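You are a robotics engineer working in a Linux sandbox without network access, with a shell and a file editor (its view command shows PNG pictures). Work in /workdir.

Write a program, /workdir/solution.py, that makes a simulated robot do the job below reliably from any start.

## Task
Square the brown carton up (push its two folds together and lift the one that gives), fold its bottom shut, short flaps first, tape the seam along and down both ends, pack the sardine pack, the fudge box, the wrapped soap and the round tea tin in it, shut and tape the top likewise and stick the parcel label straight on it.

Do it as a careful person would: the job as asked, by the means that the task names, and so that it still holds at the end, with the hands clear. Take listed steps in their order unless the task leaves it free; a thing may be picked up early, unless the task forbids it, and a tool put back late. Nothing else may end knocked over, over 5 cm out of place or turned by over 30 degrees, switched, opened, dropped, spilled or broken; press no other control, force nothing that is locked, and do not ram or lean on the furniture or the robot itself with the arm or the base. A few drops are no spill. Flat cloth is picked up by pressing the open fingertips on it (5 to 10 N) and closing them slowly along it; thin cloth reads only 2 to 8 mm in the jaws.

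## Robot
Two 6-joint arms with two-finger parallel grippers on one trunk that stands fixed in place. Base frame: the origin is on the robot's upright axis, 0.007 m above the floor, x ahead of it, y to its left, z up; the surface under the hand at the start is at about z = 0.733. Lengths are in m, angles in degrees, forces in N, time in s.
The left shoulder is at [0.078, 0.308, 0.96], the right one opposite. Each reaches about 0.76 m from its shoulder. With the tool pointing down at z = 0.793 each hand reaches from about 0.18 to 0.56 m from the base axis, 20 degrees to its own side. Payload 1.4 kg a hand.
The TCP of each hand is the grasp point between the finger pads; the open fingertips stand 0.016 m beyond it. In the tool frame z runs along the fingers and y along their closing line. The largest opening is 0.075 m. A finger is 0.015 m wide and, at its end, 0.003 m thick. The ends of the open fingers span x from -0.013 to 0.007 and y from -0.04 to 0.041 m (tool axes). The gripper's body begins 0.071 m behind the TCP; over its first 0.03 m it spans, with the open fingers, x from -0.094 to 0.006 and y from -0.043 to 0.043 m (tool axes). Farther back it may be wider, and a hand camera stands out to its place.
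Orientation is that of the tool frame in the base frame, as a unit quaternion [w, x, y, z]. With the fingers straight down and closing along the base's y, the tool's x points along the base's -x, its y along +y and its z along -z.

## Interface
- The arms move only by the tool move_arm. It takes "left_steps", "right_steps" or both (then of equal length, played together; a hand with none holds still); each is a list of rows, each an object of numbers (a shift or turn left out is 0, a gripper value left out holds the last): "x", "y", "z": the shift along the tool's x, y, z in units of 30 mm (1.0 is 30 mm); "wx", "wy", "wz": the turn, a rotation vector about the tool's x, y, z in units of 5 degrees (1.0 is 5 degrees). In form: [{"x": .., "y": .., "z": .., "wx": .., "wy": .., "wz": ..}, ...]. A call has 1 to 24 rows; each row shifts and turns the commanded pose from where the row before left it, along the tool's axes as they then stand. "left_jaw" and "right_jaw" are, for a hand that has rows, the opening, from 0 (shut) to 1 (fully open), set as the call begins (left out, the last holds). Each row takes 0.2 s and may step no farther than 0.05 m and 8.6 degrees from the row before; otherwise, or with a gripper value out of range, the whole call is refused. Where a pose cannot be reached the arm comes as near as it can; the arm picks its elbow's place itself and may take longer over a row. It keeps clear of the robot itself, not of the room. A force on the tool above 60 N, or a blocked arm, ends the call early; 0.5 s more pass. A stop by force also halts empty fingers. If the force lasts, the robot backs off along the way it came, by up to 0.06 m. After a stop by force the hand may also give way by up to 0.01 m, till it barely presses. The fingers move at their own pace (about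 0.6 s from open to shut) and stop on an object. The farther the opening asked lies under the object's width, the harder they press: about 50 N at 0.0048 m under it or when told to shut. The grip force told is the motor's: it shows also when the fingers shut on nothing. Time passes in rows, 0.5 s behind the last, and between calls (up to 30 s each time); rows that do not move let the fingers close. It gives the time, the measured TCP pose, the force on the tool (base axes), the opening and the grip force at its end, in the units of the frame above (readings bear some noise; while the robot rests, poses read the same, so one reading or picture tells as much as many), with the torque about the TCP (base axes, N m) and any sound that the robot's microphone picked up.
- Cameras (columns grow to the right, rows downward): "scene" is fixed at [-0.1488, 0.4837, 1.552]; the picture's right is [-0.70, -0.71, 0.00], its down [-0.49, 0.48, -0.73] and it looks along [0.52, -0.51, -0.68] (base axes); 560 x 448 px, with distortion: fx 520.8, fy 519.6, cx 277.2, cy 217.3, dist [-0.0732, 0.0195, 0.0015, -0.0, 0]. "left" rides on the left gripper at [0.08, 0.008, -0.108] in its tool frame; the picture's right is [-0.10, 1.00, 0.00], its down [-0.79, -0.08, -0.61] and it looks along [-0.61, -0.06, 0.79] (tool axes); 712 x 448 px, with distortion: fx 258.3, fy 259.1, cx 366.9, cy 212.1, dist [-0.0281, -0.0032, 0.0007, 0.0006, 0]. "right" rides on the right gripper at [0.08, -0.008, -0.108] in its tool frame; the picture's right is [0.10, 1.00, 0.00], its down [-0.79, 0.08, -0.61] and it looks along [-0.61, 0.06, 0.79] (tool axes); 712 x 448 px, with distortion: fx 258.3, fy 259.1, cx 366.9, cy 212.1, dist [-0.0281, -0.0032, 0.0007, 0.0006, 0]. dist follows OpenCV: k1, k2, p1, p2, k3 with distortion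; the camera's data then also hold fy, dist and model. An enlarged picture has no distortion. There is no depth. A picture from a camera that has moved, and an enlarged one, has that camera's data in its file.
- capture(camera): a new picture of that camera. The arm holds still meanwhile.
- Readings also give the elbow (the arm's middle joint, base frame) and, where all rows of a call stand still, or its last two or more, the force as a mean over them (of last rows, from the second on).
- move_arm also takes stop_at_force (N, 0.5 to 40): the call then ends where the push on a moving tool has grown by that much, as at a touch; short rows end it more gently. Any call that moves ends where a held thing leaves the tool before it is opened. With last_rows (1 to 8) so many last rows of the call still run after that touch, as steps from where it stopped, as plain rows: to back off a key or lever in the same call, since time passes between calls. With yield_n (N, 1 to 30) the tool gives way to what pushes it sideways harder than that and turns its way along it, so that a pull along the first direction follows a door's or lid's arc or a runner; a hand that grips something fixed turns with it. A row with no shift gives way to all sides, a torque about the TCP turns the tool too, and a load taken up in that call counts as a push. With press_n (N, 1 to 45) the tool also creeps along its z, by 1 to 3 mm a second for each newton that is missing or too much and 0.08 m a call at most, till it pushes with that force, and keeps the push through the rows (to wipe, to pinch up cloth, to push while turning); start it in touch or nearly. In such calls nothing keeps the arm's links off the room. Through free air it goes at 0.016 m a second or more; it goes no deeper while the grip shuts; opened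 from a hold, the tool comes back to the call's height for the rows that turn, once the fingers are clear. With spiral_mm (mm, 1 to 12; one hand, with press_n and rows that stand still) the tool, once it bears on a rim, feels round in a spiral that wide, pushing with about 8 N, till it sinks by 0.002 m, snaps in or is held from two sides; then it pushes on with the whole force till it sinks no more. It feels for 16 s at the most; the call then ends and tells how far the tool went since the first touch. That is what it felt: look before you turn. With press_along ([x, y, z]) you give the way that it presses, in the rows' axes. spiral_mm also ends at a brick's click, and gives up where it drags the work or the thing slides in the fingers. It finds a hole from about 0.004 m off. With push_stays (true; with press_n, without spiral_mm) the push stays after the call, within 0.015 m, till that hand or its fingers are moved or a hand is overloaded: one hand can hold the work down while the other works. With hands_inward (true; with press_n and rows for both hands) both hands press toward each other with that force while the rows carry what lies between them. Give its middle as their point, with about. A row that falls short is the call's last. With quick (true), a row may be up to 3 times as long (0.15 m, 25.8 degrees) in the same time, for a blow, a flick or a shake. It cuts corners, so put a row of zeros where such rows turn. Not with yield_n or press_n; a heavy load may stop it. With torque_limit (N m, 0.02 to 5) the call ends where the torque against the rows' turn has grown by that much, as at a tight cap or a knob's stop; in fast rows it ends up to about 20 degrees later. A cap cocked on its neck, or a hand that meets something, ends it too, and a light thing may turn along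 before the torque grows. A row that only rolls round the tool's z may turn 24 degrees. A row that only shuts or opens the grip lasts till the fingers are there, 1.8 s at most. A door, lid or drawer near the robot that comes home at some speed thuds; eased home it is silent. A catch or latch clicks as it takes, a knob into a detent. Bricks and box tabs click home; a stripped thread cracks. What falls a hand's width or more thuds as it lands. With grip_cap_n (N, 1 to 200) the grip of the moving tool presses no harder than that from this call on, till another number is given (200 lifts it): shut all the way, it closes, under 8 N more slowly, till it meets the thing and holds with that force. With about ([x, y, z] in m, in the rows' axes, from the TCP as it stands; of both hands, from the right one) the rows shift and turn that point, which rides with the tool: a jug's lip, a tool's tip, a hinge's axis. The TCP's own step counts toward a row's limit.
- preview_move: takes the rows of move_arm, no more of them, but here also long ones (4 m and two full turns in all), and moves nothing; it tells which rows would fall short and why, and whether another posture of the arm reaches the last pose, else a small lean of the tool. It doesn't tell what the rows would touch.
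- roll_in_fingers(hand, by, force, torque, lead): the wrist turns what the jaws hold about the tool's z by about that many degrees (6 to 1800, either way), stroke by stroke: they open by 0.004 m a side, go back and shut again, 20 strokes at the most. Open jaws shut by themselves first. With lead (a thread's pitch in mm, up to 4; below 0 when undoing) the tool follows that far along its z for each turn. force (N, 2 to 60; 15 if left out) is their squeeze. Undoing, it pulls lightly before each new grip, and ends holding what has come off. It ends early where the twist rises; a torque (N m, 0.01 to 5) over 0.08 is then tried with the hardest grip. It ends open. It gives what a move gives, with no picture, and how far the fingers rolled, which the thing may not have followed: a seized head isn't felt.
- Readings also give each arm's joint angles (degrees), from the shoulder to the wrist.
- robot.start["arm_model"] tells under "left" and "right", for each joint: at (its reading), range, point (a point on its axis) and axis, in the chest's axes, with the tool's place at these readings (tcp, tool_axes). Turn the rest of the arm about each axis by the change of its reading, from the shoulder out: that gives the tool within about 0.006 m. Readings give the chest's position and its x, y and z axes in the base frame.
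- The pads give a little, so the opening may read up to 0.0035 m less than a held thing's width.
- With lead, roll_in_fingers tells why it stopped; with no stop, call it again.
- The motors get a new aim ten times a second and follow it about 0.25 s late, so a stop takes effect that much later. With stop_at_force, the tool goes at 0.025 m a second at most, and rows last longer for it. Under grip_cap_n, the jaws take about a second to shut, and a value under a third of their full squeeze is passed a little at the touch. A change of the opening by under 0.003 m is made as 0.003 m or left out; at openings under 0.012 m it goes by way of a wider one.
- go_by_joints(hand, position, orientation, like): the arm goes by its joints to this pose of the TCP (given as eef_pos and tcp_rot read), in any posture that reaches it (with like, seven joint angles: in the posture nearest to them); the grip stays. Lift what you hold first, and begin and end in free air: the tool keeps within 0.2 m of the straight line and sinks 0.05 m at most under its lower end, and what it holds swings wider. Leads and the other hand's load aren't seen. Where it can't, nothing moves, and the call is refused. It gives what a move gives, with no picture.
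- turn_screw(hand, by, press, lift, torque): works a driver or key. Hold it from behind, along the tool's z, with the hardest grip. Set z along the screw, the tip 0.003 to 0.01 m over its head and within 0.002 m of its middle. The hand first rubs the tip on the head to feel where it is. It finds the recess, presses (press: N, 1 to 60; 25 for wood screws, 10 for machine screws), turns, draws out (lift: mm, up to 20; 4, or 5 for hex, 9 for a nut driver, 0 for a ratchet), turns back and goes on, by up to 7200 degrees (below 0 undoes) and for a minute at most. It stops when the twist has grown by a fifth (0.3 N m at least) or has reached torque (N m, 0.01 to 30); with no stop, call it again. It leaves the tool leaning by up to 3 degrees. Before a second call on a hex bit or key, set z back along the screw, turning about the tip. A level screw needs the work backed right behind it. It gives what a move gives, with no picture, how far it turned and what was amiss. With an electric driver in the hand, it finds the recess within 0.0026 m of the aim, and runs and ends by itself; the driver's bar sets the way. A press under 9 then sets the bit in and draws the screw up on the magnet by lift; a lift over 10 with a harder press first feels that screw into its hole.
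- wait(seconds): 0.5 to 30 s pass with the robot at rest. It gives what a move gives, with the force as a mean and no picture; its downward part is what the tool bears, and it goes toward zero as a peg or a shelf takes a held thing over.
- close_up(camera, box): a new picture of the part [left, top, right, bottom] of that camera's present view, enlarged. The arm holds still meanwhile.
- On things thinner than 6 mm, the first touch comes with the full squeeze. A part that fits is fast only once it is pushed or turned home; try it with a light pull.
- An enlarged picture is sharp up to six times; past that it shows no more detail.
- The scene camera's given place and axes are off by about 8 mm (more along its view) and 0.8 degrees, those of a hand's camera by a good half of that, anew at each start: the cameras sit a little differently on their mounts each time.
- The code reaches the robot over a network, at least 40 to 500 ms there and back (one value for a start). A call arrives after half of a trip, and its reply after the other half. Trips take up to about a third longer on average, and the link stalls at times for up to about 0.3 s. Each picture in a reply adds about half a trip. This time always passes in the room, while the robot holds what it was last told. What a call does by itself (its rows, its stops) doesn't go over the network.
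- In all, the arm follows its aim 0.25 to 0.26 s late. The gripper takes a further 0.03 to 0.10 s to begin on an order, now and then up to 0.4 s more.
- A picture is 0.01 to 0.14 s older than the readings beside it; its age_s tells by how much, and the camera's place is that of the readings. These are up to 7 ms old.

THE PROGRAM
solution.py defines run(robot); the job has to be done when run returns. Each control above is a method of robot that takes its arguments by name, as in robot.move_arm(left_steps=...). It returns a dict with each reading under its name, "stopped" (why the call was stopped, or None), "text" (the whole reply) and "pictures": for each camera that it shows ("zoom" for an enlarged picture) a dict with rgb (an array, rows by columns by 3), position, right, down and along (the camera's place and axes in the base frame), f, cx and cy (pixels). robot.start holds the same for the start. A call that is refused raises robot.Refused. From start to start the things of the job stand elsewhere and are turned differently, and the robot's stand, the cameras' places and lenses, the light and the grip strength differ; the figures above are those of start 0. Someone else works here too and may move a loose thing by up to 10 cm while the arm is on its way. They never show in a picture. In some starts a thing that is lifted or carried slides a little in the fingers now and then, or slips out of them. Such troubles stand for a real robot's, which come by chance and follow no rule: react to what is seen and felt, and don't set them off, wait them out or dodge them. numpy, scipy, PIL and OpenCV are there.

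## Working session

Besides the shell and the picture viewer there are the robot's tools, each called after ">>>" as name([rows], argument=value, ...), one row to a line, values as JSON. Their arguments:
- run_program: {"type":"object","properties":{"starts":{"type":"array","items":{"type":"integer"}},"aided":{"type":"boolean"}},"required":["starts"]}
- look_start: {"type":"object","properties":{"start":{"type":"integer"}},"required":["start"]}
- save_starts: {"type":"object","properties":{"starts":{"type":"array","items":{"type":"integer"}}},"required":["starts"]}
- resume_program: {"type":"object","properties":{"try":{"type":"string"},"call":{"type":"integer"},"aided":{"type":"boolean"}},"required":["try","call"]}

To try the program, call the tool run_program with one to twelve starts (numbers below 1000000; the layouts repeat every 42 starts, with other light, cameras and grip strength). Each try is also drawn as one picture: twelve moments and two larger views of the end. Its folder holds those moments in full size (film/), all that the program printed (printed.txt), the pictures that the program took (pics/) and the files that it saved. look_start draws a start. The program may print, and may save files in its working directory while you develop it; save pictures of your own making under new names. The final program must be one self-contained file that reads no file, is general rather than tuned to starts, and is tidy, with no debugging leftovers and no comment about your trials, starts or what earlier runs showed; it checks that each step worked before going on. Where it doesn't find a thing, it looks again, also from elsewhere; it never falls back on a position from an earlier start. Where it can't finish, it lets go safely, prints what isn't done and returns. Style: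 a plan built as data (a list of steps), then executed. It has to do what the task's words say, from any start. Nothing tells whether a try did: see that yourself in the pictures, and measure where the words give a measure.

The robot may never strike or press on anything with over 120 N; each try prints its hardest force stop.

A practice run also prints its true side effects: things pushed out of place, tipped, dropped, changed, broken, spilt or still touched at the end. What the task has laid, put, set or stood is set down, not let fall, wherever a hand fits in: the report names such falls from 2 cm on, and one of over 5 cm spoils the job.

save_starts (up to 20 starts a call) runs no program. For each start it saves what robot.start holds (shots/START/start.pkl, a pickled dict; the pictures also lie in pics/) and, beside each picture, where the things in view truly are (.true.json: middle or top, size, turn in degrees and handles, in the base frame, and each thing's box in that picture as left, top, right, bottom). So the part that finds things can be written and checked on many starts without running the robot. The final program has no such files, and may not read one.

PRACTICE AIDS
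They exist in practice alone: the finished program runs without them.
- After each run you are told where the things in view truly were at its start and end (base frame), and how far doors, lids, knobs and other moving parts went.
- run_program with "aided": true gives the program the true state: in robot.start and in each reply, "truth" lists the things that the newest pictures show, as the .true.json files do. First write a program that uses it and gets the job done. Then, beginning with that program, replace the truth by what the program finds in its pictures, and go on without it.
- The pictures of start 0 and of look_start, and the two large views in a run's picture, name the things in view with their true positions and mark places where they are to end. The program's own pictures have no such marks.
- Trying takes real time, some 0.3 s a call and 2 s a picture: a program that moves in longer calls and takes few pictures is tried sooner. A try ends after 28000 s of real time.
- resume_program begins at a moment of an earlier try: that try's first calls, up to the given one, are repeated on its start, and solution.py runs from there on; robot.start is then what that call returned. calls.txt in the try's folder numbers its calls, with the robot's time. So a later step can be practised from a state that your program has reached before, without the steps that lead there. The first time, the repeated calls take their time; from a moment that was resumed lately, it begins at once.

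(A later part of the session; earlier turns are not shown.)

>>> run_program(starts=[4], aided=true)

```text
start 4: the program ran to its end; ended at 4 s after 7 calls; force stops 0; side effects: none; picture: runs/002_start4/film.png
truly, at the start (base frame, m): brown carton middle [0.371, -0.158, 0.751], turned -95.0 degrees; sardine pack middle [0.264, 0.197, 0.763], turned -78.0 degrees; brown carton inside top [0.327, -0.154, 0.838], turned -95.0 degrees; fudge box middle [0.458, 0.225, 0.767], turned 163.0 degrees; wrapped soap middle [0.337, 0.0, 0.763], turned 1.0 degrees; round tea tin middle [0.233, 0.04, 0.77], turned -100.0 degrees; parcel label middle [0.519, 0.09, 0.825], turned -95.0 degrees; brown carton left bottom flap middle [0.285, -0.115, 0.758], turned to 0.0 degrees (shut 90.0, open 0.0); brown carton front bottom flap middle [0.278, -0.149, 0.751], turned to 0.0 degrees (shut 90.0, open 0.0); brown carton left wall middle [0.374, -0.123, 0.758], turned to 2.0 degrees (shut 90.0, open 0.0); brown carton back bottom flap middle [0.262, -0.318, 0.761], turned to 0.0 degrees (shut 90.0, open 0.0); brown carton left top flap middle [0.464, -0.131, 0.758], turned to 0.0 degrees (shut 90.0, open 0.0); brown carton front top flap middle [0.464, -0.166, 0.751], turned to 0.0 degrees (shut 90.0, open 0.0); brown carton back wall middle [0.355, -0.327, 0.761], turned to 178.0 degrees (shut 90.0, open 0.0); brown carton right bottom flap middle [0.263, -0.354, 0.754], turned to -0.0 degrees (shut 90.0, open 0.0); brown carton right wall middle [0.352, -0.362, 0.754], turned to 2.0 degrees (shut 90.0, open 0.0)
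truly, at the end (base frame, m): brown carton middle [0.371, -0.158, 0.751], turned -95.0 degrees; sardine pack middle [0.264, 0.197, 0.763], turned -78.0 degrees; brown carton inside top [0.327, -0.154, 0.838], turned -95.0 degrees; fudge box middle [0.458, 0.225, 0.767], turned 163.0 degrees; wrapped soap middle [0.337, 0.0, 0.763], turned 1.0 degrees; round tea tin middle [0.233, 0.04, 0.77], turned -100.0 degrees; parcel label middle [0.519, 0.09, 0.825], turned -95.0 degrees; brown carton left bottom flap middle [0.285, -0.115, 0.758], turned to 0.0 degrees (shut 90.0, open 0.0); brown carton front bottom flap middle [0.278, -0.149, 0.751], turned to 0.0 degrees (shut 90.0, open 0.0); brown carton left wall middle [0.374, -0.123, 0.758], turned to 2.0 degrees (shut 90.0, open 0.0); brown carton back bottom flap middle [0.262, -0.318, 0.761], turned to 0.0 degrees (shut 90.0, open 0.0); brown carton left top flap middle [0.464, -0.131, 0.758], turned to 0.0 degrees (shut 90.0, open 0.0); brown carton front top flap middle [0.464, -0.166, 0.751], turned to 0.0 degrees (shut 90.0, open 0.0); brown carton back wall middle [0.355, -0.327, 0.761], turned to 178.0 degrees (shut 90.0, open 0.0); brown carton right bottom flap middle [0.263, -0.354, 0.754], turned to -0.0 degrees (shut 90.0, open 0.0); brown carton right wall middle [0.352, -0.362, 0.754], turned to 2.0 degrees (shut 90.0, open 0.0)
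truly, parts that move: brown carton left bottom flap turns from 90 (shut) to 0 (open) degrees: 0 at the start, 0 to 0 on the way, 0 at the end; brown carton front bottom flap turns from 90 (shut) to 0 (open) degrees: 0 at the start, 0 to 0 on the way, 0 at the end; brown carton left wall turns from 90 (shut) to 0 (open) degrees: 2 at the start, 2 to 2 on the way, 2 at the end; brown carton back bottom flap turns from 90 (shut) to 0 (open) degrees: 0 at the start, 0 to 0 on the way, 0 at the end; brown carton left top flap turns from 90 (shut) to 0 (open) degrees: 0 at the start, 0 to 0 on the way, 0 at the end; brown carton front top flap turns from 90 (shut) to 0 (open) degrees: 0 at the start, 0 to 0 on the way, 0 at the end; brown carton back wall turns from 90 (shut) to 0 (open) degrees: 178 at the start, 178 to 178 on the way, 178 at the end; brown carton right bottom flap turns from 90 (shut) to 0 (open) degrees: -0 at the start, -0 to -0 on the way, -0 at the end
['Refused', 'start']
1.79 times; it has an f, cx and cy of its own 0.5906989574432373 (445, 560, 3)
5.04 times; it has an f, cx and cy of its own 0.5792856216430664 (445, 560, 3)
3.31 times; it has an f, cx and cy of its own 0.5839533805847168 (445, 560, 3)
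3.98 times; it has an f, cx and cy of its own 0.5644361972808838 (445, 560, 3)
3.63 times; it has an f, cx and cy of its own 0.5710024833679199 (445, 560, 3)
3.30 times; it has an f, cx and cy of its own 0.5616610050201416 (445, 560, 3)
5.19 times; it has an f, cx and cy of its own 0.5888111591339111 (445, 560, 3)
```

```bash
cd /workdir; ls -R runs/002_start4; cat runs/002_start4/calls.txt; cat > tile.py <<'E'
import sys
from PIL import Image
def tile(files,out,cols=3,scale=1.0):
    ims=[Image.open(f).convert('RGB') for f in files]
    ims=[i.resize((int(i.width*scale),int(i.height*scale)),Image.LANCZOS) for i in ims]
    w=max(i.width for i in ims);h=max(i.height for i in ims)
    rows=(len(ims)+cols-1)//cols
    W=Image.new('RGB',(w*min(cols,len(ims)),h*rows))
    for k,i in enumerate(ims): W.paste(i,((k%cols)*w,(k//cols)*h))
    W.save(out)
if __name__=='__main__':
    tile(sys.argv[4:],sys.argv[1],int(sys.argv[2]),float(sys.argv[3]))
E
python3 tile.py v/a.png 3 1 $(ls runs/002_start4/pics/*zoom*.png | tail -6)
```

```text
runs/002_start4:
calls.txt
film
film.png
pics
printed.txt
solution.py

runs/002_start4/film:
00_0s.png
01_0s.png
02_0s.png
03_0s.png
04_0s.png
05_0s.png
06_4s.png
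07_4s.png
08_4s.png
09_4s.png
10_4s.png
11_4s.png

runs/002_start4/pics:
000_left.json
000_left.png
000_right.json
000_right.png
000_scene.json
000_scene.png
001_zoom.json
001_zoom.png
002_zoom.json
002_zoom.png
003_zoom.json
003_zoom.png
004_zoom.json
004_zoom.png
005_zoom.json
005_zoom.png
006_zoom.json
006_zoom.png
007_zoom.json
007_zoom.png
1 0.2 s close_up
2 0.7 s close_up
3 1.1 s close_up
4 1.6 s close_up
5 2.2 s close_up
6 2.7 s close_up
7 3.2 s close_up
```

View /workdir/v/a.png

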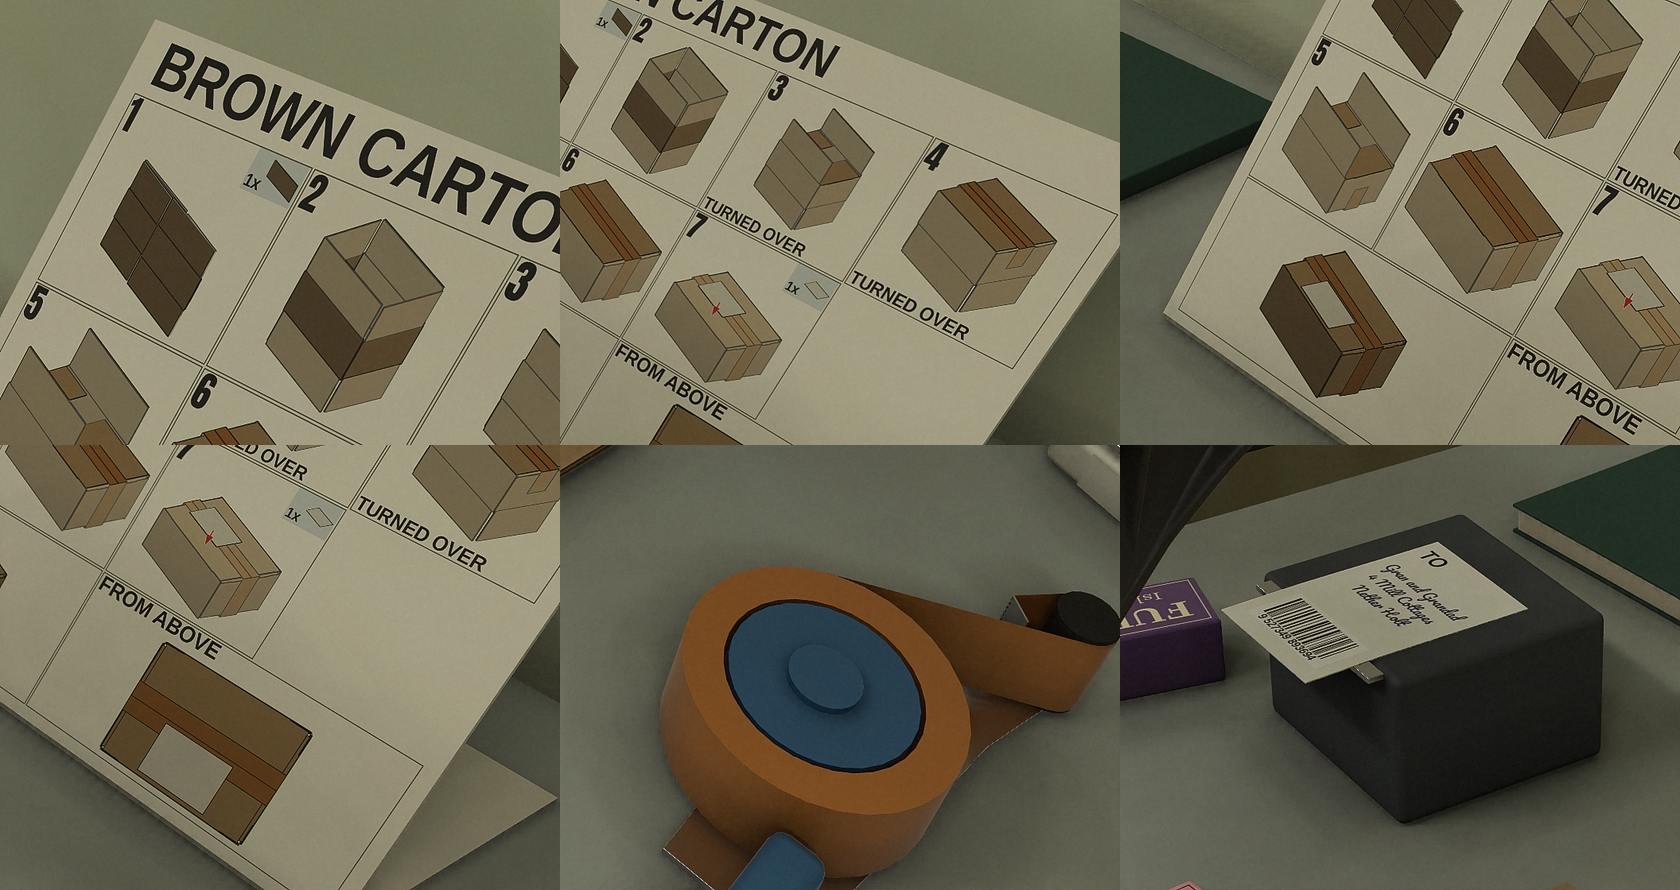

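View /workdir/runs/002_start4/film.png

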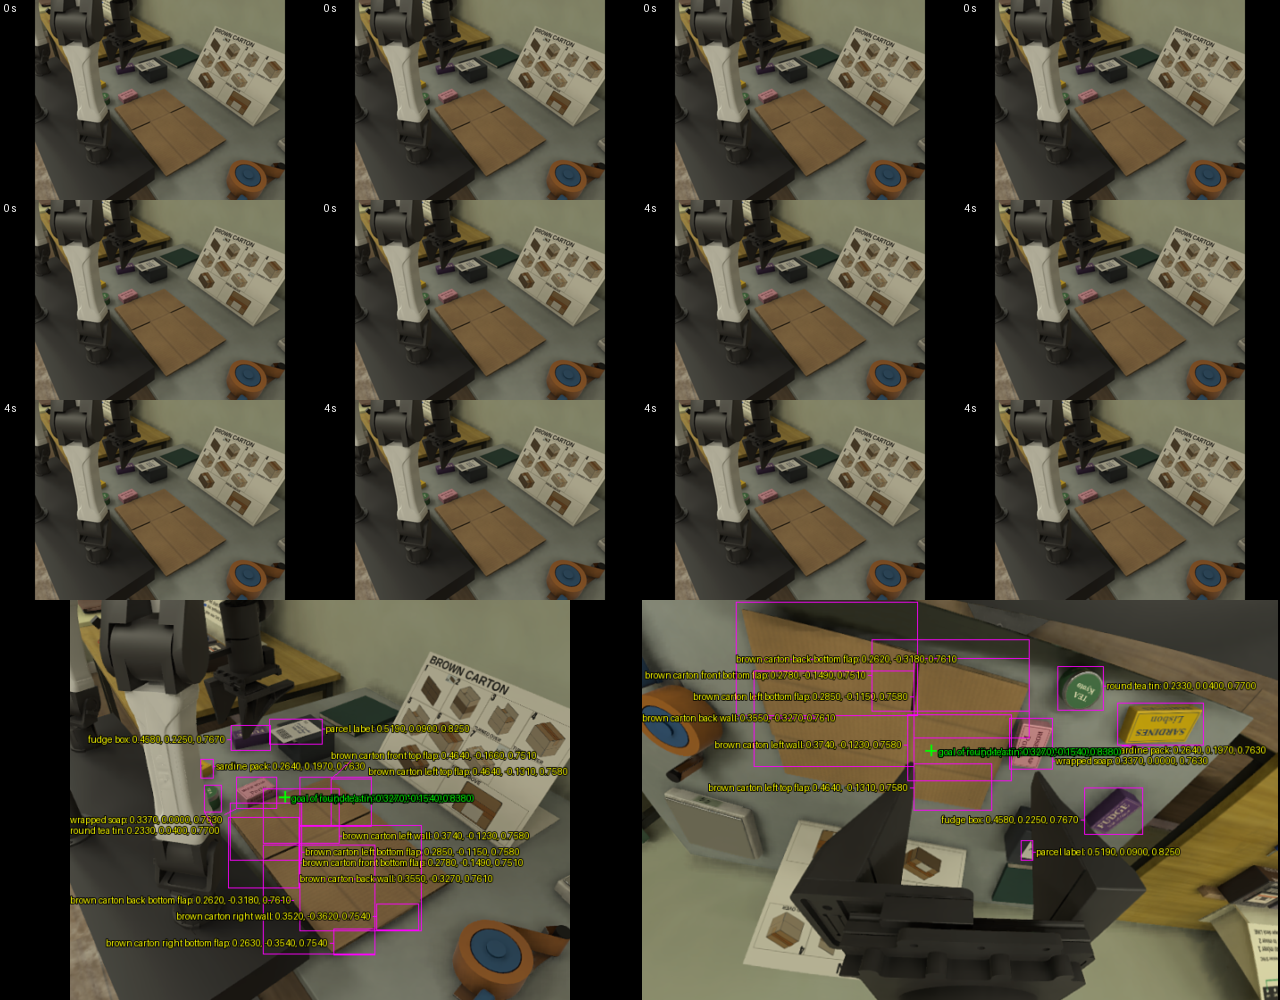

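```bash
cd /workdir && cat > solution.py <<'E'
import numpy as np, time, os, sys
def run(robot):
    print(os.getcwd(), sys.version)
    print(robot.start.keys())
    print(robot.start['truth'])
    def show(r,t):
        print(round(time.time()-t,2),r['time'],r['right_eef_pos'],r['right_tcp_rot'],r['right_contact_force'],r['right_joint angles'],r['stopped'],list(r['pictures'].keys()), 'truth' in r and len(r['truth']))
    t=time.time()
    r=robot.move_arm(right_steps=[{'z':-1.0}]);print(r['text']);show(r,t); print(r.keys())
    for k in range(3):
        t=time.time();r=robot.move_arm(right_steps=[{}]);show(r,t)
    for s in ({'z':1.0},{'x':-1.0},{'x':-1.0},{'x':1.0},{'x':1.0},{'y':-1.0},{'y':-1.0},{'y':1.0},{'y':1.0}):
        t=time.time();r=robot.move_arm(right_steps=[s]);show(r,t)
    for k in range(8):
        t=time.time();r=robot.move_arm(right_steps=[{'x':-0.05}]);show(r,t)
    t=time.time();r=robot.move_arm(right_steps=[{'y':-0.5}]*24);show(r,t)
    t=time.time();r=robot.preview_move(right_steps=[{'y':-20}]);print(r,time.time()-t)
    t=time.time();r=robot.capture(camera='right');print(r.keys(),r['text'],r['truth'],time.time()-t)
    t=time.time();r=robot.wait(seconds=5);show(r,t)
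E
```

```text
(no output)
```

>>> run_program(starts=[4], aided=true)

```text
start 4: the program ran to its end; ended at 34 s after 25 calls; force stops 0; side effects: none; picture: runs/003_start4/film.png
truly, at the start (base frame, m): brown carton middle [0.371, -0.158, 0.751], turned -95.0 degrees; sardine pack middle [0.264, 0.197, 0.763], turned -78.0 degrees; brown carton inside top [0.327, -0.154, 0.838], turned -95.0 degrees; fudge box middle [0.458, 0.225, 0.767], turned 163.0 degrees; wrapped soap middle [0.337, 0.0, 0.763], turned 1.0 degrees; round tea tin middle [0.233, 0.04, 0.77], turned -100.0 degrees; parcel label middle [0.519, 0.09, 0.825], turned -95.0 degrees; brown carton left bottom flap middle [0.285, -0.115, 0.758], turned to 0.0 degrees (shut 90.0, open 0.0); brown carton front bottom flap middle [0.278, -0.149, 0.751], turned to 0.0 degrees (shut 90.0, open 0.0); brown carton left wall middle [0.374, -0.123, 0.758], turned to 2.0 degrees (shut 90.0, open 0.0); brown carton back bottom flap middle [0.262, -0.318, 0.761], turned to 0.0 degrees (shut 90.0, open 0.0); brown carton left top flap middle [0.464, -0.131, 0.758], turned to 0.0 degrees (shut 90.0, open 0.0); brown carton front top flap middle [0.464, -0.166, 0.751], turned to 0.0 degrees (shut 90.0, open 0.0); brown carton back wall middle [0.355, -0.327, 0.761], turned to 178.0 degrees (shut 90.0, open 0.0); brown carton right bottom flap middle [0.263, -0.354, 0.754], turned to -0.0 degrees (shut 90.0, open 0.0); brown carton right wall middle [0.352, -0.362, 0.754], turned to 2.0 degrees (shut 90.0, open 0.0)
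truly, at the end (base frame, m): brown carton middle [0.371, -0.158, 0.751], turned -95.0 degrees; sardine pack middle [0.264, 0.197, 0.763], turned -78.0 degrees; brown carton inside top [0.327, -0.154, 0.838], turned -95.0 degrees; fudge box middle [0.458, 0.225, 0.767], turned 163.0 degrees; wrapped soap middle [0.337, 0.0, 0.763], turned 1.0 degrees; round tea tin middle [0.233, 0.04, 0.77], turned -100.0 degrees; parcel label middle [0.519, 0.09, 0.825], turned -95.0 degrees; brown carton right bottom flap middle [0.263, -0.354, 0.754], turned to -0.0 degrees (shut 90.0, open 0.0); brown carton back bottom flap middle [0.262, -0.318, 0.761], turned to 0.0 degrees (shut 90.0, open 0.0); brown carton right wall middle [0.352, -0.362, 0.754], turned to 2.0 degrees (shut 90.0, open 0.0); blue tape gun middle [0.348, -0.614, 0.778], turned 5.0 degrees; brown carton back wall middle [0.355, -0.327, 0.761], turned to 178.0 degrees (shut 90.0, open 0.0); brown carton right top flap middle [0.442, -0.37, 0.754], turned to -0.0 degrees (shut 90.0, open 0.0); brown carton back top flap middle [0.449, -0.336, 0.761], turned to 0.0 degrees (shut 90.0, open 0.0); brown carton front bottom flap middle [0.278, -0.149, 0.751], turned to 0.0 degrees (shut 90.0, open 0.0); brown carton left bottom flap middle [0.285, -0.115, 0.758], turned to 0.0 degrees (shut 90.0, open 0.0)
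truly, parts that move: brown carton left bottom flap turns from 90 (shut) to 0 (open) degrees: 0 at the start, 0 to 0 on the way, 0 at the end; brown carton front bottom flap turns from 90 (shut) to 0 (open) degrees: 0 at the start, 0 to 0 on the way, 0 at the end; brown carton left wall turns from 90 (shut) to 0 (open) degrees: 2 at the start, 2 to 2 on the way, 2 at the end; brown carton back bottom flap turns from 90 (shut) to 0 (open) degrees: 0 at the start, 0 to 0 on the way, 0 at the end; brown carton left top flap turns from 90 (shut) to 0 (open) degrees: 0 at the start, 0 to 0 on the way, 0 at the end; brown carton front top flap turns from 90 (shut) to 0 (open) degrees: 0 at the start, 0 to 0 on the way, 0 at the end; brown carton back wall turns from 90 (shut) to 0 (open) degrees: 178 at the start, 178 to 178 on the way, 178 at the end; brown carton right bottom flap turns from 90 (shut) to 0 (open) degrees: -0 at the start, -0 to -0 on the way, -0 at the end
oap', 'centre': [0.337, 0.0, 0.763], 'size': [0.079, 0.05, 0.027], 'yaw': 1.0, 'tilt': 0, 'foot_top_z': [0.749, 0.776]}, {'name': 'round tea tin', 'centre': [0.233, 0.04, 0.77], 'size': [0.052, 0.052, 0.04], 'yaw': -100.0, 'tilt': 0, 'foot_top_z': [0.749, 0.79]}, {'name': 'parcel label', 'centre': [0.519, 0.09, 0.825], 'size': [0.076, 0.114, 0.0], 'yaw': -95.0, 'tilt': 0, 'foot_top_z': [0.824, 0.825]}, {'name': 'brown carton right bottom flap', 'centre': [0.263, -0.354, 0.754], 'handles': [[0.231, -0.323, 0.753]], 'moves': 'turns', 'axis': [0.09, 1.0, -0.03], 'pivot': [0.306, -0.358, 0.754], 'now': -0.0, 'shut_open': [90.0, 0.0]}, {'name': 'brown carton back bottom flap', 'centre': [0.262, -0.318, 0.761], 'handles': [[0.224, -0.354, 0.761]], 'moves': 'turns', 'axis': [-0.09, -1.0, 0.0], 'pivot': [0.305,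 -0.322, 0.761], 'now': 0.0, 'shut_open': [90.0, 0.0]}, {'name': 'brown carton right wall', 'centre': [0.352, -0.362, 0.754], 'moves': 'turns', 'axis': [-1.0, 0.09, 0.0], 'pivot': [0.36, -0.277, 0.753], 'now': 2.0, 'shut_open': [90.0, 0.0]}, {'name': 'blue tape gun', 'centre': [0.348, -0.614, 0.778], 'size': [0.307, 0.125, 0.058], 'yaw': 5.0, 'tilt': 0, 'foot_top_z': [0.749, 0.807], 'handles': [[0.256, -0.639, 0.778]]}, {'name': 'brown carton back wall', 'centre': [0.355, -0.327, 0.761], 'moves': 'turns', 'axis': [-1.0, 0.09, 0.0], 'pivot': [0.344, -0.447, 0.759], 'now': 178.0, 'shut_open': [90.0, 0.0]}, {'name': 'brown carton right top flap', 'centre': [0.442, -0.37, 0.754], 'handles': [[0.476, -0.373, 0.754]], 'moves': 'turns', 'axis': [-0.09, -1.0, 0.03], 'pivot': [0.399, -0.366, 0.754], 'now': -0.0, 'shut_open': [90.0, 0.0]}, {'name': 'brown carton back top flap', 'centre': [0.449, -0.336, 0.761], 'handles': [[0.484, -0.339, 0.761]], 'moves': 'turns', 'axis': [0.09, 1.0, 0.0], 'pivot': [0.406, -0.332, 0.761], 'now': 0.0, 'shut_open': [90.0, 0.0]}, {'name': 'brown carton front bottom flap', 'centre': [0.278, -0.149, 0.751], 'handles': [[0.247, -0.107, 0.751]], 'moves': 'turns', 'axis': [0.09, 1.0, 0.0], 'pivot': [0.321, -0.153, 0.751], 'now': 0.0, 'shut_open': [90.0, 0.0]}, {'name': 'brown carton left bottom flap', 'centre': [0.285, -0.115, 0.758], 'handles': [[0.248, -0.139, 0.759]], 'moves': 'turns', 'axis': [-0.09, -1.0, 0.03], 'pivot': [0.328, -0.119, 0.758], 'now': 0.0, 'shut_open': [90.0, 0.0]}] 0.8616912364959717
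2.55 34.2 [0.2592, -0.4675, 0.9989] [-0.012, -0.004, 1.0, 0.003] [-5.1, 4.4, -3.6] [-34.2, 6.3, 0.0, 93.9, 81.2, 90.5, -34.7] None [] 16
```

```bash
cd /workdir; cut -c1-420 runs/003_start4/printed.txt; ls runs/003_start4/pics | head -20
```

```text
/workdir/runs/003_start4 3.13.15 (main, Aug  5 2026, 12:25:43) [GCC 15.3.0]
dict_keys(['stopped', 'text', 'time', 'left_eef_pos', 'left_tcp_rot', 'left_contact_force', 'left_moment', 'left_grip_width', 'left_gripper_force', 'left_joint angles', 'left_elbow', 'right_eef_pos', 'right_tcp_rot', 'right_contact_force', 'right_moment', 'right_grip_width', 'right_gripper_force', 'right_joint angles', 'right_elbow', 'chest position', 'chest axes', 'truth', 'pictures', 'arm_model'])
[{'name': 'brown carton', 'centre': [0.371, -0.158, 0.751], 'size': [0.24, 0.101, 0.004], 'yaw': -95.0, 'tilt': 0, 'foot_top_z': [0.749, 0.753]}, {'name': 'sardine pack', 'centre': [0.264, 0.197, 0.763], 'size': [0.103, 0.055, 0.026], 'yaw': -78.0, 'tilt': 0, 'foot_top_z': [0.749, 0.776]}, {'name': 'brown carton inside', 'top': [0.327, -0.154, 0.838], 'size': [0.228, 0.158], 'yaw': -95.0}, {'name': 'fudge box', 'cent
time: 0.9
left_eef_pos: [0.2699, 0.4482, 0.9637]
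left_tcp_rot: [-0.013, -0.006, 1.0, -0.001]
left_contact_force: [0.6, 0.0, 0.4]
left_moment: [0.01, 0.0, 0.01]
left_grip_width: 0.075
left_gripper_force: 0.1
left_joint angles: [-30.0, 6.2, 0.0, 102.0, 73.2, 90.7, -29.3]
left_elbow: [0.1018, 0.324, 1.2219]
right_eef_pos: [0.2458, -0.1105, 1.0291]
right_tcp_rot: [-0.005, -0.007, 1.0, 0.005]
right_contact_force: [-3.1, -2.8, -4.7]
right_moment: [0.05, -0.02, 0.04]
right_grip_width: 0.075
right_gripper_force: 0.0
right_joint angles: [39.1, 6.7, 0.0, 86.4, 87.0, 89.1, 38.3]
right_elbow: [0.0989, -0.2679, 1.2221]
right hand out of reach, approached as far as the arm can: row 1 (row 1: joint 4 at its end (1 is at the shoulder); short by 0.02 m and 0.0 degrees)
right joints allow a turn about the tool's z of: [80.0, -170.0]
chest position: [0.0, -0.0001, 0.96]
chest axes: [[1.0, 0.0, 0.0], [0.0, 1.0, 0.0], [0.0, 0.0, 1.0]]
0.47 0.9 [0.2458, -0.1105, 1.0291] [-0.005, -0.007, 1.0, 0.005] [-3.1, -2.8, -4.7] [39.1, 6.7, 0.0, 86.4, 87.0, 89.1, 38.3] None [] 16
dict_keys(['stopped', 'text', 'time', 'left_eef_pos', 'left_tcp_rot', 'left_contact_force', 'left_moment', 'left_grip_width', 'left_gripper_force', 'left_joint angles', 'left_elbow', 'right_eef_pos', 'right_tcp_rot', 'right_contact_force', 'right_moment', 'right_grip_width', 'right_gripper_force', 'right_joint angles', 'right_elbow', 'right hand out of reach, approached as far as the arm can', "right joints allow a t
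0.47 1.9 [0.2454, -0.1108, 1.0292] [-0.006, -0.007, 1.0, 0.005] [-2.7, -3.3, -5.1] [39.1, 6.7, 0.0, 86.4, 87.1, 89.1, 38.3] None [] 16
0.48 2.9 [0.2454, -0.1108, 1.0292] [-0.006, -0.007, 1.0, 0.005] [-4.6, -2.9, -4.7] [39.1, 6.7, 0.0, 86.4, 87.1, 89.1, 38.3] None [] 16
0.5 4.0 [0.2454, -0.1108, 1.0292] [-0.006, -0.007, 1.0, 0.005] [-4.0, -3.2, -4.5] [39.1, 6.7, 0.0, 86.4, 87.1, 89.1, 38.3] None [] 16
0.51 5.1 [0.2419, -0.114, 1.003] [-0.019, -0.006, 1.0, -0.005] [3.6, 4.1, 3.1] [39.1, 6.6, 0.0, 92.8, 82.7, 89.1, 38.4] None [] 16
0.76 6.1 [0.2712, -0.1093, 1.0017] [-0.006, 0.001, 1.0, 0.005] [-5.0, -3.0, -4.0] [36.3, 10.5, 0.0, 88.3, 81.5, 89.2, 36.4] None [] 16
0.56 7.1 [0.3059, -0.1084, 1.0021] [0.0, 0.002, 1.0, 0.008] [-6.3, -3.5, -4.5] [33.1, 16.5, 0.0, 80.6, 82.4, 89.2, 33.2] None [] 16
0.62 8.2 [0.2803, -0.1087, 1.0013] [-0.01, -0.013, 1.0, 0.002] [5.7, 3.3, 3.8] [35.6, 13.1, 0.0, 85.3, 82.5, 89.2, 34.1] None [] 16
0.61 9.2 [0.2515, -0.1105, 1.0048] [-0.01, -0.014, 1.0, 0.002] [5.6, 2.8, 3.5] [38.5, 7.7, 0.0, 90.9, 82.2, 89.1, 36.9] None [] 16
0.58 10.2 [0.2508, -0.1369, 1.0054] [-0.009, 0.004, 1.0, 0.003] [4.2, 2.5, 3.1] [34.3, 3.8, 0.0, 95.1, 81.9, 89.2, 34.7] None [] 16
0.82 11.3 [0.2513, -0.1672, 1.0052] [-0.008, 0.004, 1.0, 0.003] [5.5, 2.5, 3.4] [28.9, 0.2, 0.0, 98.8, 81.6, 89.3, 29.4] None [] 16
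0.52 12.3 [0.2438, -0.1479, 1.002] [-0.013, -0.016, 1.0, 0.0] [-5.2, -3.8, -3.5] [33.5, 1.8, 0.0, 98.1, 81.4, 89.2, 31.6] None [] 16
0.52 13.3 [0.2435, -0.1155, 1.002] [-0.01, -0.017, 1.0, 0.002] [-4.0, -3.7, -4.0] [38.8, 5.5, 0.0, 94.0, 81.2, 89.1, 36.8] None [] 16
0.48 14.4 [0.2442, -0.1138, 1.0026] [-0.009, -0.009, 1.0, 0.003] [-5.6, -5.6, -4.5] [38.9, 5.6, 0.0, 93.7, 81.2, 89.1, 37.7] None [] 16
0.48 15.4 [0.2444, -0.1138, 1.0022] [-0.01, -0.01, 1.0, 0.002] [-4.9, -5.6, -4.2] [38.8, 5.7, 0.0, 93.7, 81.2, 89.1, 37.7] None [] 16
0.79 16.6 [0.2456, -0.1137, 1.0028] [-0.008, -0.009, 1.0, 0.003] [-4.8, -4.5, -4.0] [38.7, 5.8, 0.0, 93.4, 81.2, 89.1, 37.7] None [] 16
0.51 17.6 [0.2477, -0.1127, 1.0032] [-0.007, -0.008, 1.0, 0.004] [-5.4, -4.4, -4.0] [38.6, 6.2, 0.0, 92.9, 81.2, 89.1, 37.7] None [] 16
0.48 18.7 [0.2488, -0.1119, 1.0036] [-0.006, -0.008, 1.0, 0.004] [-5.6, -4.5, -4.3] [38.5, 6.4, 0.0, 92.6, 81.2, 89.1, 37.7] None [] 16
0.49 19.8 [0.2497, -0.1112, 1.0029] [-0.007, -0.008, 1.0, 0.004] [-6.8, -4.3, -4.4] [38.5, 6.7, 0.0, 92.4, 81.2, 89.1, 37.7] None [] 16
0.48 20.8 [0.2512, -0.1103, 1.0031] [-0.006, -0.008, 1.0, 0.005] [-7.5, -2.5, -4.7] [38.5, 7.0, 0.0, 92.0, 81.2, 89.1, 37.6] None [] 16
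0.77 21.9 [0.2515, -0.1105, 1.0031] [-0.006, -0.007, 1.0, 0.005] [-6.2, -3.2, -3.7] [38.4, 7.0, 0.0, 92.0, 81.2, 89.1, 37.6] None [] 16
3.01 27.5 [0.2592, -0.467, 0.999] [-0.012, 0.001, 1.0, 0.004] [-5.1, 4.4, -4.4] [-34.2, 6.3, 0.0, 93.9, 81.2, 90.5, -34.1] None [] 16
{'stopped': None, 'text': 'right hand would fall short: row 1 (row 1: joint 4 at its end (1 is at the shoulder); short by 0.459 m and 0.0 degrees; no clear posture reaches the last pose from here)', 'right hand would fall short': 'row 1 (row 1: joint 4 at its end (1 is at the shoulder); short by 0.459 m and 0.0 degrees; no clear posture reaches the last pose from here)', 'truth': [{'name': 'brown carton', 'centre': [
dict_keys(['stopped', 'text', 'taken', 'truth', 'pictures']) taken [{'name': 'brown carton', 'centre': [0.371, -0.158, 0.751], 'size': [0.24, 0.101, 0.004], 'yaw': -95.0, 'tilt': 0, 'foot_top_z': [0.749, 0.753]}, {'name': 'sardine pack', 'centre': [0.264, 0.197, 0.763], 'size': [0.103, 0.055, 0.026], 'yaw': -78.0, 'tilt': 0, 'foot_top_z': [0.749, 0.776]}, {'name': 'brown carton inside', 'top': [0.327, -0.154, 0.838],
2.55 34.2 [0.2592, -0.4675, 0.9989] [-0.012, -0.004, 1.0, 0.003] [-5.1, 4.4, -3.6] [-34.2, 6.3, 0.0, 93.9, 81.2, 90.5, -34.7] None [] 16
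000_left.json
000_left.png
000_right.json
000_right.png
000_scene.json
000_scene.png
029_right.json
029_right.png
```

```bash
cd /workdir && python3 - <<'E'
import pickle,numpy as np
from scipy.spatial.transform import Rotation as Rot
np.set_printoptions(precision=4,suppress=True,linewidth=150)
for s in (0,4,7):
  d=pickle.load(open(f'shots/{s}/start.pkl','rb'))
  print(d['chest position'])
  for side in ('left','right'):
    m=d['arm_model'][side]
    pts=np.array(m['point']);ax=np.array(m['axis']);at=np.array(m['at'])
    q=np.array([0,0,0,90,0,90,0.])
    T=np.eye(4);out=[]
    for i in range(7):
        if i==2: continue
        a=ax[i]/np.linalg.norm(ax[i])
        out.append((T[:3,:3]@pts[i]+T[:3,3],T[:3,:3]@a))
        R=Rot.from_rotvec(a*np.radians(q[i]-at[i])).as_matrix()
        M=np.eye(4);M[:3,:3]=R;M[:3,3]=pts[i]-R@pts[i]
        T=T@M
    if s==0:
        for o in out: print(side,o)
    print(side,T[:3,:3]@m['tcp']+T[:3,3],(T[:3,:3]@np.array(m['tool_axes']).T).T.ravel())
E
```

```text
[0.0, 0.0001, 0.9599]
left (array([ 0.06  ,  0.3   , -0.0409]), array([ 0.,  0., -1.]))
left (array([ 0.08,  0.3 , -0.  ]), array([-0.0001,  1.    ,  0.    ]))
left (array([0.08 , 0.3  , 0.264]), array([-0.0001,  1.    ,  0.    ]))
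left (array([0.325, 0.3  , 0.324]), array([-0.0001,  1.    ,  0.    ]))
left (array([0.3989, 0.3   , 0.3636]), array([-0.0001,  0.    ,  1.    ]))
left (array([0.4343, 0.3001, 0.324 ]), array([-1.    , -0.0001, -0.    ]))
left [0.5652 0.3    0.2801] [ 0.     -0.0001 -1.     -0.      1.     -0.0001  1.      0.0001  0.    ]
right (array([ 0.06  , -0.3   , -0.0409]), array([0., 0., 1.]))
right (array([ 0.08, -0.3 ,  0.  ]), array([-0.0001,  1.    ,  0.    ]))
right (array([ 0.08 , -0.3  ,  0.264]), array([-0.0001,  1.    , -0.    ]))
right (array([ 0.325, -0.3  ,  0.324]), array([-0.0001,  1.    , -0.    ]))
right (array([ 0.399 , -0.3   ,  0.3635]), array([-0.0001, -0.    , -1.    ]))
right (array([ 0.4343, -0.2999,  0.324 ]), array([ 1.    ,  0.0001, -0.0001]))
right [ 0.5653 -0.2999  0.28  ] [-0.0001  0.0001 -1.     -0.0001  1.      0.0001  1.      0.0001 -0.0001]
[0.0, -0.0001, 0.96]
left [0.5653 0.3    0.28  ] [-0.0001  0.     -1.     -0.0002  1.     -0.      1.0001  0.0001 -0.0001]
right [ 0.5653 -0.3     0.28  ] [ 0.0002  0.0001 -1.     -0.      1.      0.0001  1.     -0.      0.0002]
[0.0, -0.0, 0.9601]
left [0.5653 0.3    0.28  ] [-0.0001 -0.0001 -1.      0.      1.     -0.      1.      0.     -0.0001]
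right [ 0.5653 -0.3     0.28  ] [-0.0001 -0.     -1.     -0.      1.     -0.      1.      0.     -0.0001]
```

```bash
mkdir -p /workdir/src && cd /workdir
cat > src/kin.py <<'E'
import math
import numpy as np
from scipy.spatial.transform import Rotation

X, Y, Z = np.eye(3)
SIDES = ("left", "right")
SIGN = {"left": 1.0, "right": -1.0}


def unit(v):
    v = np.asarray(v, float)
    return v / np.linalg.norm(v)


def rot(axis, degrees):
    return Rotation.from_rotvec(unit(axis) * math.radians(degrees)).as_matrix()


def expm(v):
    return Rotation.from_rotvec(v).as_matrix()


def logm(R):
    return Rotation.from_matrix(R).as_rotvec()


def pose(p=(0, 0, 0), R=None):
    T = np.eye(4)
    T[:3, 3] = p
    if R is not None:
        T[:3, :3] = R
    return T


def inv(T):
    return pose(-T[:3, :3].T @ T[:3, 3], T[:3, :3].T)


def apply(T, points):
    return np.asarray(points, float) @ T[:3, :3].T + T[:3, 3]


def axes(z, x=None, y=None):
    """Rotation with this z axis, and its x (or y) axis as near as can be to the given one."""
    z = unit(z)
    x = np.cross(y, z) if x is None else np.asarray(x, float)
    x = unit(x - z * (x @ z))
    return np.column_stack([x, np.cross(z, x), z])


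def blend(A, B, s):
    return pose(A[:3, 3] + s * (B[:3, 3] - A[:3, 3]), A[:3, :3] @ expm(s * logm(A[:3, :3].T @ B[:3, :3])))


def gap(A, B):
    """Distance (m) and angle (degrees) between two poses."""
    return np.linalg.norm(A[:3, 3] - B[:3, 3]), math.degrees(np.linalg.norm(logm(A[:3, :3].T @ B[:3, :3])))


# Joint vectors are in radians: base yaw, three pitches, wrist yaw, roll; all right-handed,
# and zero with the upper arm upright and the rest pointing ahead.
UPPER, FORE, FORE_UP, WRIST, HAND, HAND_SIDE = 0.264, 0.245, 0.06, 0.074, 0.1663, 0.044
LINKS = np.array([[0, 0, 0], [0.02, 0, 0], [0, 0, UPPER], [FORE, 0, FORE_UP], [WRIST, 0, 0], [0, 0, 0]])
JOINT_AXES = (2, 1, 1, 1, 2, 0)
TOOL = pose([HAND, 0, -HAND_SIDE], np.column_stack([-Z, Y, X]))
LOW = {"left": np.radians([-173, -88, -88, -88, -88, -118]), "right": np.radians([-148, -88, -88, -88, -88, -118])}
HIGH = {"left": np.radians([148, 118, 85, 88, 88, 118]), "right": np.radians([173, 118, 85, 88, 88, 118])}


def arm_base(side):
    return np.array([0.06, 0.3 * SIGN[side], 0.96])


def joints_from_reading(side, a):
    s = -SIGN[side]
    return np.radians([s * a[0], a[1], a[3] - 90, a[4], s * (90 - a[5]), s * a[6]])


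def link_frames(side, q):
    T, frames = pose(arm_base(side)), []
    for link, k, angle in zip(LINKS, JOINT_AXES, q):
        M = np.eye(4)
        i, j = (k + 1) % 3, (k + 2) % 3
        M[i, i] = M[j, j] = math.cos(angle)
        M[j, i] = math.sin(angle)
        M[i, j] = -M[j, i]
        M[:3, 3] = link
        T = T @ M
        frames.append(T)
    return frames + [T @ TOOL]


def forward(side, q):
    return link_frames(side, q)[-1]


def jacobian(side, q):
    frames = link_frames(side, q)
    w = np.array([F[:3, k] for F, k in zip(frames, JOINT_AXES)])
    r = frames[-1][:3, 3] - np.array([F[:3, 3] for F in frames[:6]])
    return np.vstack([np.cross(w, r).T, w.T])


def inverse(side, T):
    """Joints for a tool pose, and their least margin to a limit in degrees (below 0: out of reach)."""
    x, z = T[:3, 0], T[:3, 2]
    w = T[:3, 3] - HAND * z - HAND_SIDE * x - arm_base(side)
    q1 = math.atan2(w[1], w[0])
    c, s = math.cos(q1), math.sin(q1)
    pitch = math.atan2(-z[2], c * z[0] + s * z[1])
    q5 = math.asin(max(-1.0, min(1.0, c * z[1] - s * z[0])))
    r = math.hypot(w[0], w[1]) - 0.02 - WRIST * math.cos(pitch)
    h = w[2] + WRIST * math.sin(pitch)
    fore, d = math.hypot(FORE, FORE_UP), math.hypot(r, h)
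    bend = math.acos(max(-1.0, min(1.0, (d * d - UPPER ** 2 - fore ** 2) / (2 * UPPER * fore))))
    q2 = math.atan2(r, h) - math.atan2(fore * math.sin(bend), UPPER + fore * math.cos(bend))
    q3 = bend - math.pi / 2 + math.atan2(FORE_UP, FORE)
    q4 = (pitch - q2 - q3 + math.pi) % (2 * math.pi) - math.pi
    up = np.array([c * math.sin(pitch), s * math.sin(pitch), math.cos(pitch)])
    q = np.array([q1, q2, q3, q4, q5, math.atan2(up @ T[:3, 1], -up @ x)])
    margin = math.degrees(min((q - LOW[side]).min(), (HIGH[side] - q).min()))
    return q, margin - 1000 * max(0.0, d - UPPER - fore)
E
cat > src/dev.py <<'E'
"""development-only helpers"""
import os, time, pickle, json
import numpy as np
from PIL import Image
from kin import *
np.set_printoptions(precision=4, suppress=True, linewidth=170)

def log(*a):
    with open('log.txt','a') as f: print(*a,file=f)

def project(p,P):
    P=np.atleast_2d(P)-p['position']
    c=np.c_[P@p['right'],P@p['down'],P@p['along']]
    x,y=c[:,0]/c[:,2],c[:,1]/c[:,2]
    if p.get('dist') is not None:
        k1,k2,p1,p2,k3=p['dist'];r2=x*x+y*y;g=1+k1*r2+k2*r2*r2+k3*r2**3
        x,y=x*g+2*p1*x*y+p2*(r2+2*x*x),y*g+p1*(r2+2*y*y)+2*p2*x*y
    return np.c_[p['f']*x+p['cx'],p.get('fy',p['f'])*y+p['cy']]

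class Dev:
    def __init__(s,robot,state=None):
        s.r=robot; s.last=robot.start; s.n=0; s.shots=0; s.T={}
        if state:
            s.__dict__.update(pickle.load(open('/workdir/runs/'+state,'rb')))
        else:
            s.cmd={k:s.pose(k) for k in SIDES}
            s.scene={k:v for k,v in robot.start['pictures']['scene'].items() if k!='rgb'}
        s.note(robot.start)
    def note(s,r):
        if 'left_eef_pos' in r: s.last={k:v for k,v in r.items() if k!='pictures'}
        for t in r.get('truth',[]): s.T[t['name'].replace('brown carton ','')]=dict(t,n=s.n)
    def save(s):
        pickle.dump({k:v for k,v in s.__dict__.items() if k!='r'},open(f'st{s.n}.pkl','wb'))
    def call(s,name,**k):
        s.n+=1
        r=getattr(s.r,name)(**k); s.note(r)
        ex=[l for l in r['text'].split('\n') if not l.startswith(('time','left_','right_','chest','taken')) and 'joints allow' not in l and 'times; it has' not in l]
        if ex or r['stopped']: log('  call',s.n,name,r['stopped'],ex)
        return r
    def pose(s,k):
        w,x,y,z=s.last[k+'_tcp_rot']
        return pose(s.last[k+'_eef_pos'],Rotation.from_quat([x,y,z,w]).as_matrix())
    def q(s,k): return joints_from_reading(k,s.last[k+'_joint angles'])
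    def jgo(s,k,T):
        x,y,z,w=Rotation.from_matrix(T[:3,:3]).as_quat()
        r=s.call('go_by_joints',hand=k,position=[float(v) for v in T[:3,3]],orientation=[float(v) for v in (w,x,y,z)])
        s.cmd[k]=T.copy(); s.save(); return r
    def rows(s,paths,**kw):
        n=len(next(iter(paths.values())))
        for k,P in paths.items():
            m=min(inverse(k,T)[1] for T in P)
            if m<0: log('  OUT OF REACH',k,m,np.degrees(inverse(k,P[-1])[0]))
        for i in range(0,n,24):
            a={}
            for k,P in paths.items():
                rows=[]
                for T in P[i:i+24]:
                    D=inv(s.cmd[k])@T
                    v=np.r_[D[:3,3]/0.03,np.degrees(logm(D[:3,:3]))/5]
                    rows.append(dict(zip(('x','y','z','wx','wy','wz'),map(float,v)))); s.cmd[k]=T
                a[k+'_steps']=rows
            r=s.call('move_arm',**a,**kw)
            if r['stopped']:
                for k in paths: s.cmd[k]=s.pose(k)
                s.save(); return r
            s.save()
        return r
    def move(s,left=None,right=None,v=0.15,w=35,joint=False,hold=0,**kw):
        goals={k:(g if isinstance(g,list) else [g]) for k,g in (('left',left),('right',right)) if g is not None}
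        paths={k:[] for k in goals}; cur=dict(s.cmd)
        for i in range(len(next(iter(goals.values())))):
            def at(k,u):
                if joint and u<1:
                    a,b=inverse(k,cur[k])[0],inverse(k,goals[k][i])[0]
                    return forward(k,a+u*(b-a))
                return blend(cur[k],goals[k][i],u)
            n=1
            for k in goals:
                P=[at(k,u) for u in np.linspace(0,1,11)]
                for A,B in zip(P,P[1:]):
                    d,a=gap(A,B); n=max(n,math.ceil(10*d/(v*.2)-1e-6),math.ceil(10*a/(w*.2)-1e-6))
            for k in goals:
                paths[k]+=[at(k,(j+1)/n) for j in range(n)]
            for k in goals: cur[k]=goals[k][i]
        for k in goals: paths[k]+=[paths[k][-1]]*hold
        return s.rows(paths,**kw)
    def jaw(s,k,val,n=1,**kw):
        return s.rows({k:[s.cmd[k]]*n},**{k+'_jaw':val},**kw)
    def by(s,k,d):
        T=s.cmd[k].copy(); T[:3,3]+=d; return T
    def keep(s,p,name):
        s.shots+=1
        fn=f's{s.n:03d}_{name}'
        Image.fromarray(p['rgb']).save(fn+'.png')
        pickle.dump(dict(pic=p,last=s.last,cmd=s.cmd,T=s.T),open(fn+'.pkl','wb')); s.save(); return p
    def cap(s,cam,name=''):
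        return s.keep(s.call('capture',camera=cam)['pictures'][cam],cam+name)
    def zoombox(s,cam,box,name=''):
        return s.keep(s.call('close_up',camera=cam,box=[int(b) for b in box])['pictures']['zoom'],'z'+cam+name)
    def zoom(s,P,size=0.25,name=''):
        u,v=project(s.scene,np.array(P,float))[0]
        h=s.scene['f']*size/np.linalg.norm(np.array(P)-s.scene['position'])*0.8
        h=min(h,220)
        u=np.clip(u,h*1.25,560-h*1.25);v=np.clip(v,h,448-h)
        return s.zoombox('scene',[u-h*1.25,v-h,u+h*1.25,v+h],name)
    def show(s,k,tag=''):
        T=s.pose(k)
        log(s.n,tag,k,'pos',T[:3,3],'err mm',((T[:3,3]-s.cmd[k][:3,3])*1000).round(1),'deg',np.degrees(logm(T[:3,:3]@s.cmd[k][:3,:3].T)).round(1),'F',s.last[k+'_contact_force'],'M',s.last[k+'_moment'],'w',s.last[k+'_grip_width'],s.last[k+'_gripper_force'])
    def angles(s,tag=''):
        c=s.T['brown carton']
        log(s.n,tag,'t',s.last['time'],c['centre'],c['yaw'],c['tilt'],' '.join(''.join(w[0] for w in k.split())+'=%d'%t['now']+('?' if t['n']!=s.n else '') for k,t in sorted(s.T.items(),key=lambda kt:kt[0].split()[::-1]) if 'now' in t))
E
cat > solution.py <<'E'
import sys; sys.path.insert(0,'/workdir/src')
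from dev import *
def run(robot):
    d=Dev(robot)
    for k in SIDES: log(gap(forward(k,d.q(k)),d.pose(k)), np.degrees(inverse(k,d.pose(k))[0]-d.q(k)))
    # photograph the hand
    c=d.scene['position']
    P=np.array([0.36,-0.42,0.92])
    d.jgo('right',pose(P,axes(-Z,-X))); d.show('right')
    d.move(right=d.cmd['right']); d.show('right')
    for a in (-70,0,60,110):
        d.move(right=pose([0.36,-0.60,0.93],rot(Z,a-45)@axes(-Z,-X))); d.show('right')
        d.cap('right')
    for p,zz,xx in (([0.50,-0.47,0.88],[0.3,-0.6,-1],[-1,1,0]),([0.25,-0.52,0.87],[0,0,-1],[0,1,0]),([0.40,-0.68,0.90],[0.3,0,-1],[-1,-1,0])):
        d.move(right=pose(p,axes(zz,xx)),joint=True); d.show('right')
        d.cap('right')
    P=np.array([0.36,-0.42,0.95])
    view=unit(P-c); side=unit(np.cross(view,Z)); down=np.cross(view,side)
    for zz,xx in ((side,down),(side,view),(side,-view)):
        T=pose(P+side*0.13,axes(zz,xx)); log(inverse('right',T))
        if inverse('right',T)[1]>0:
            d.move(right=T,joint=True); d.show('right')
            d.zoom(apply(T,[0,0,-0.09]),0.14)
            d.jaw('right',0); d.zoom(apply(T,[0,0,-0.04]),0.07); d.jaw('right',1)
E
```

```text
(no output)
```

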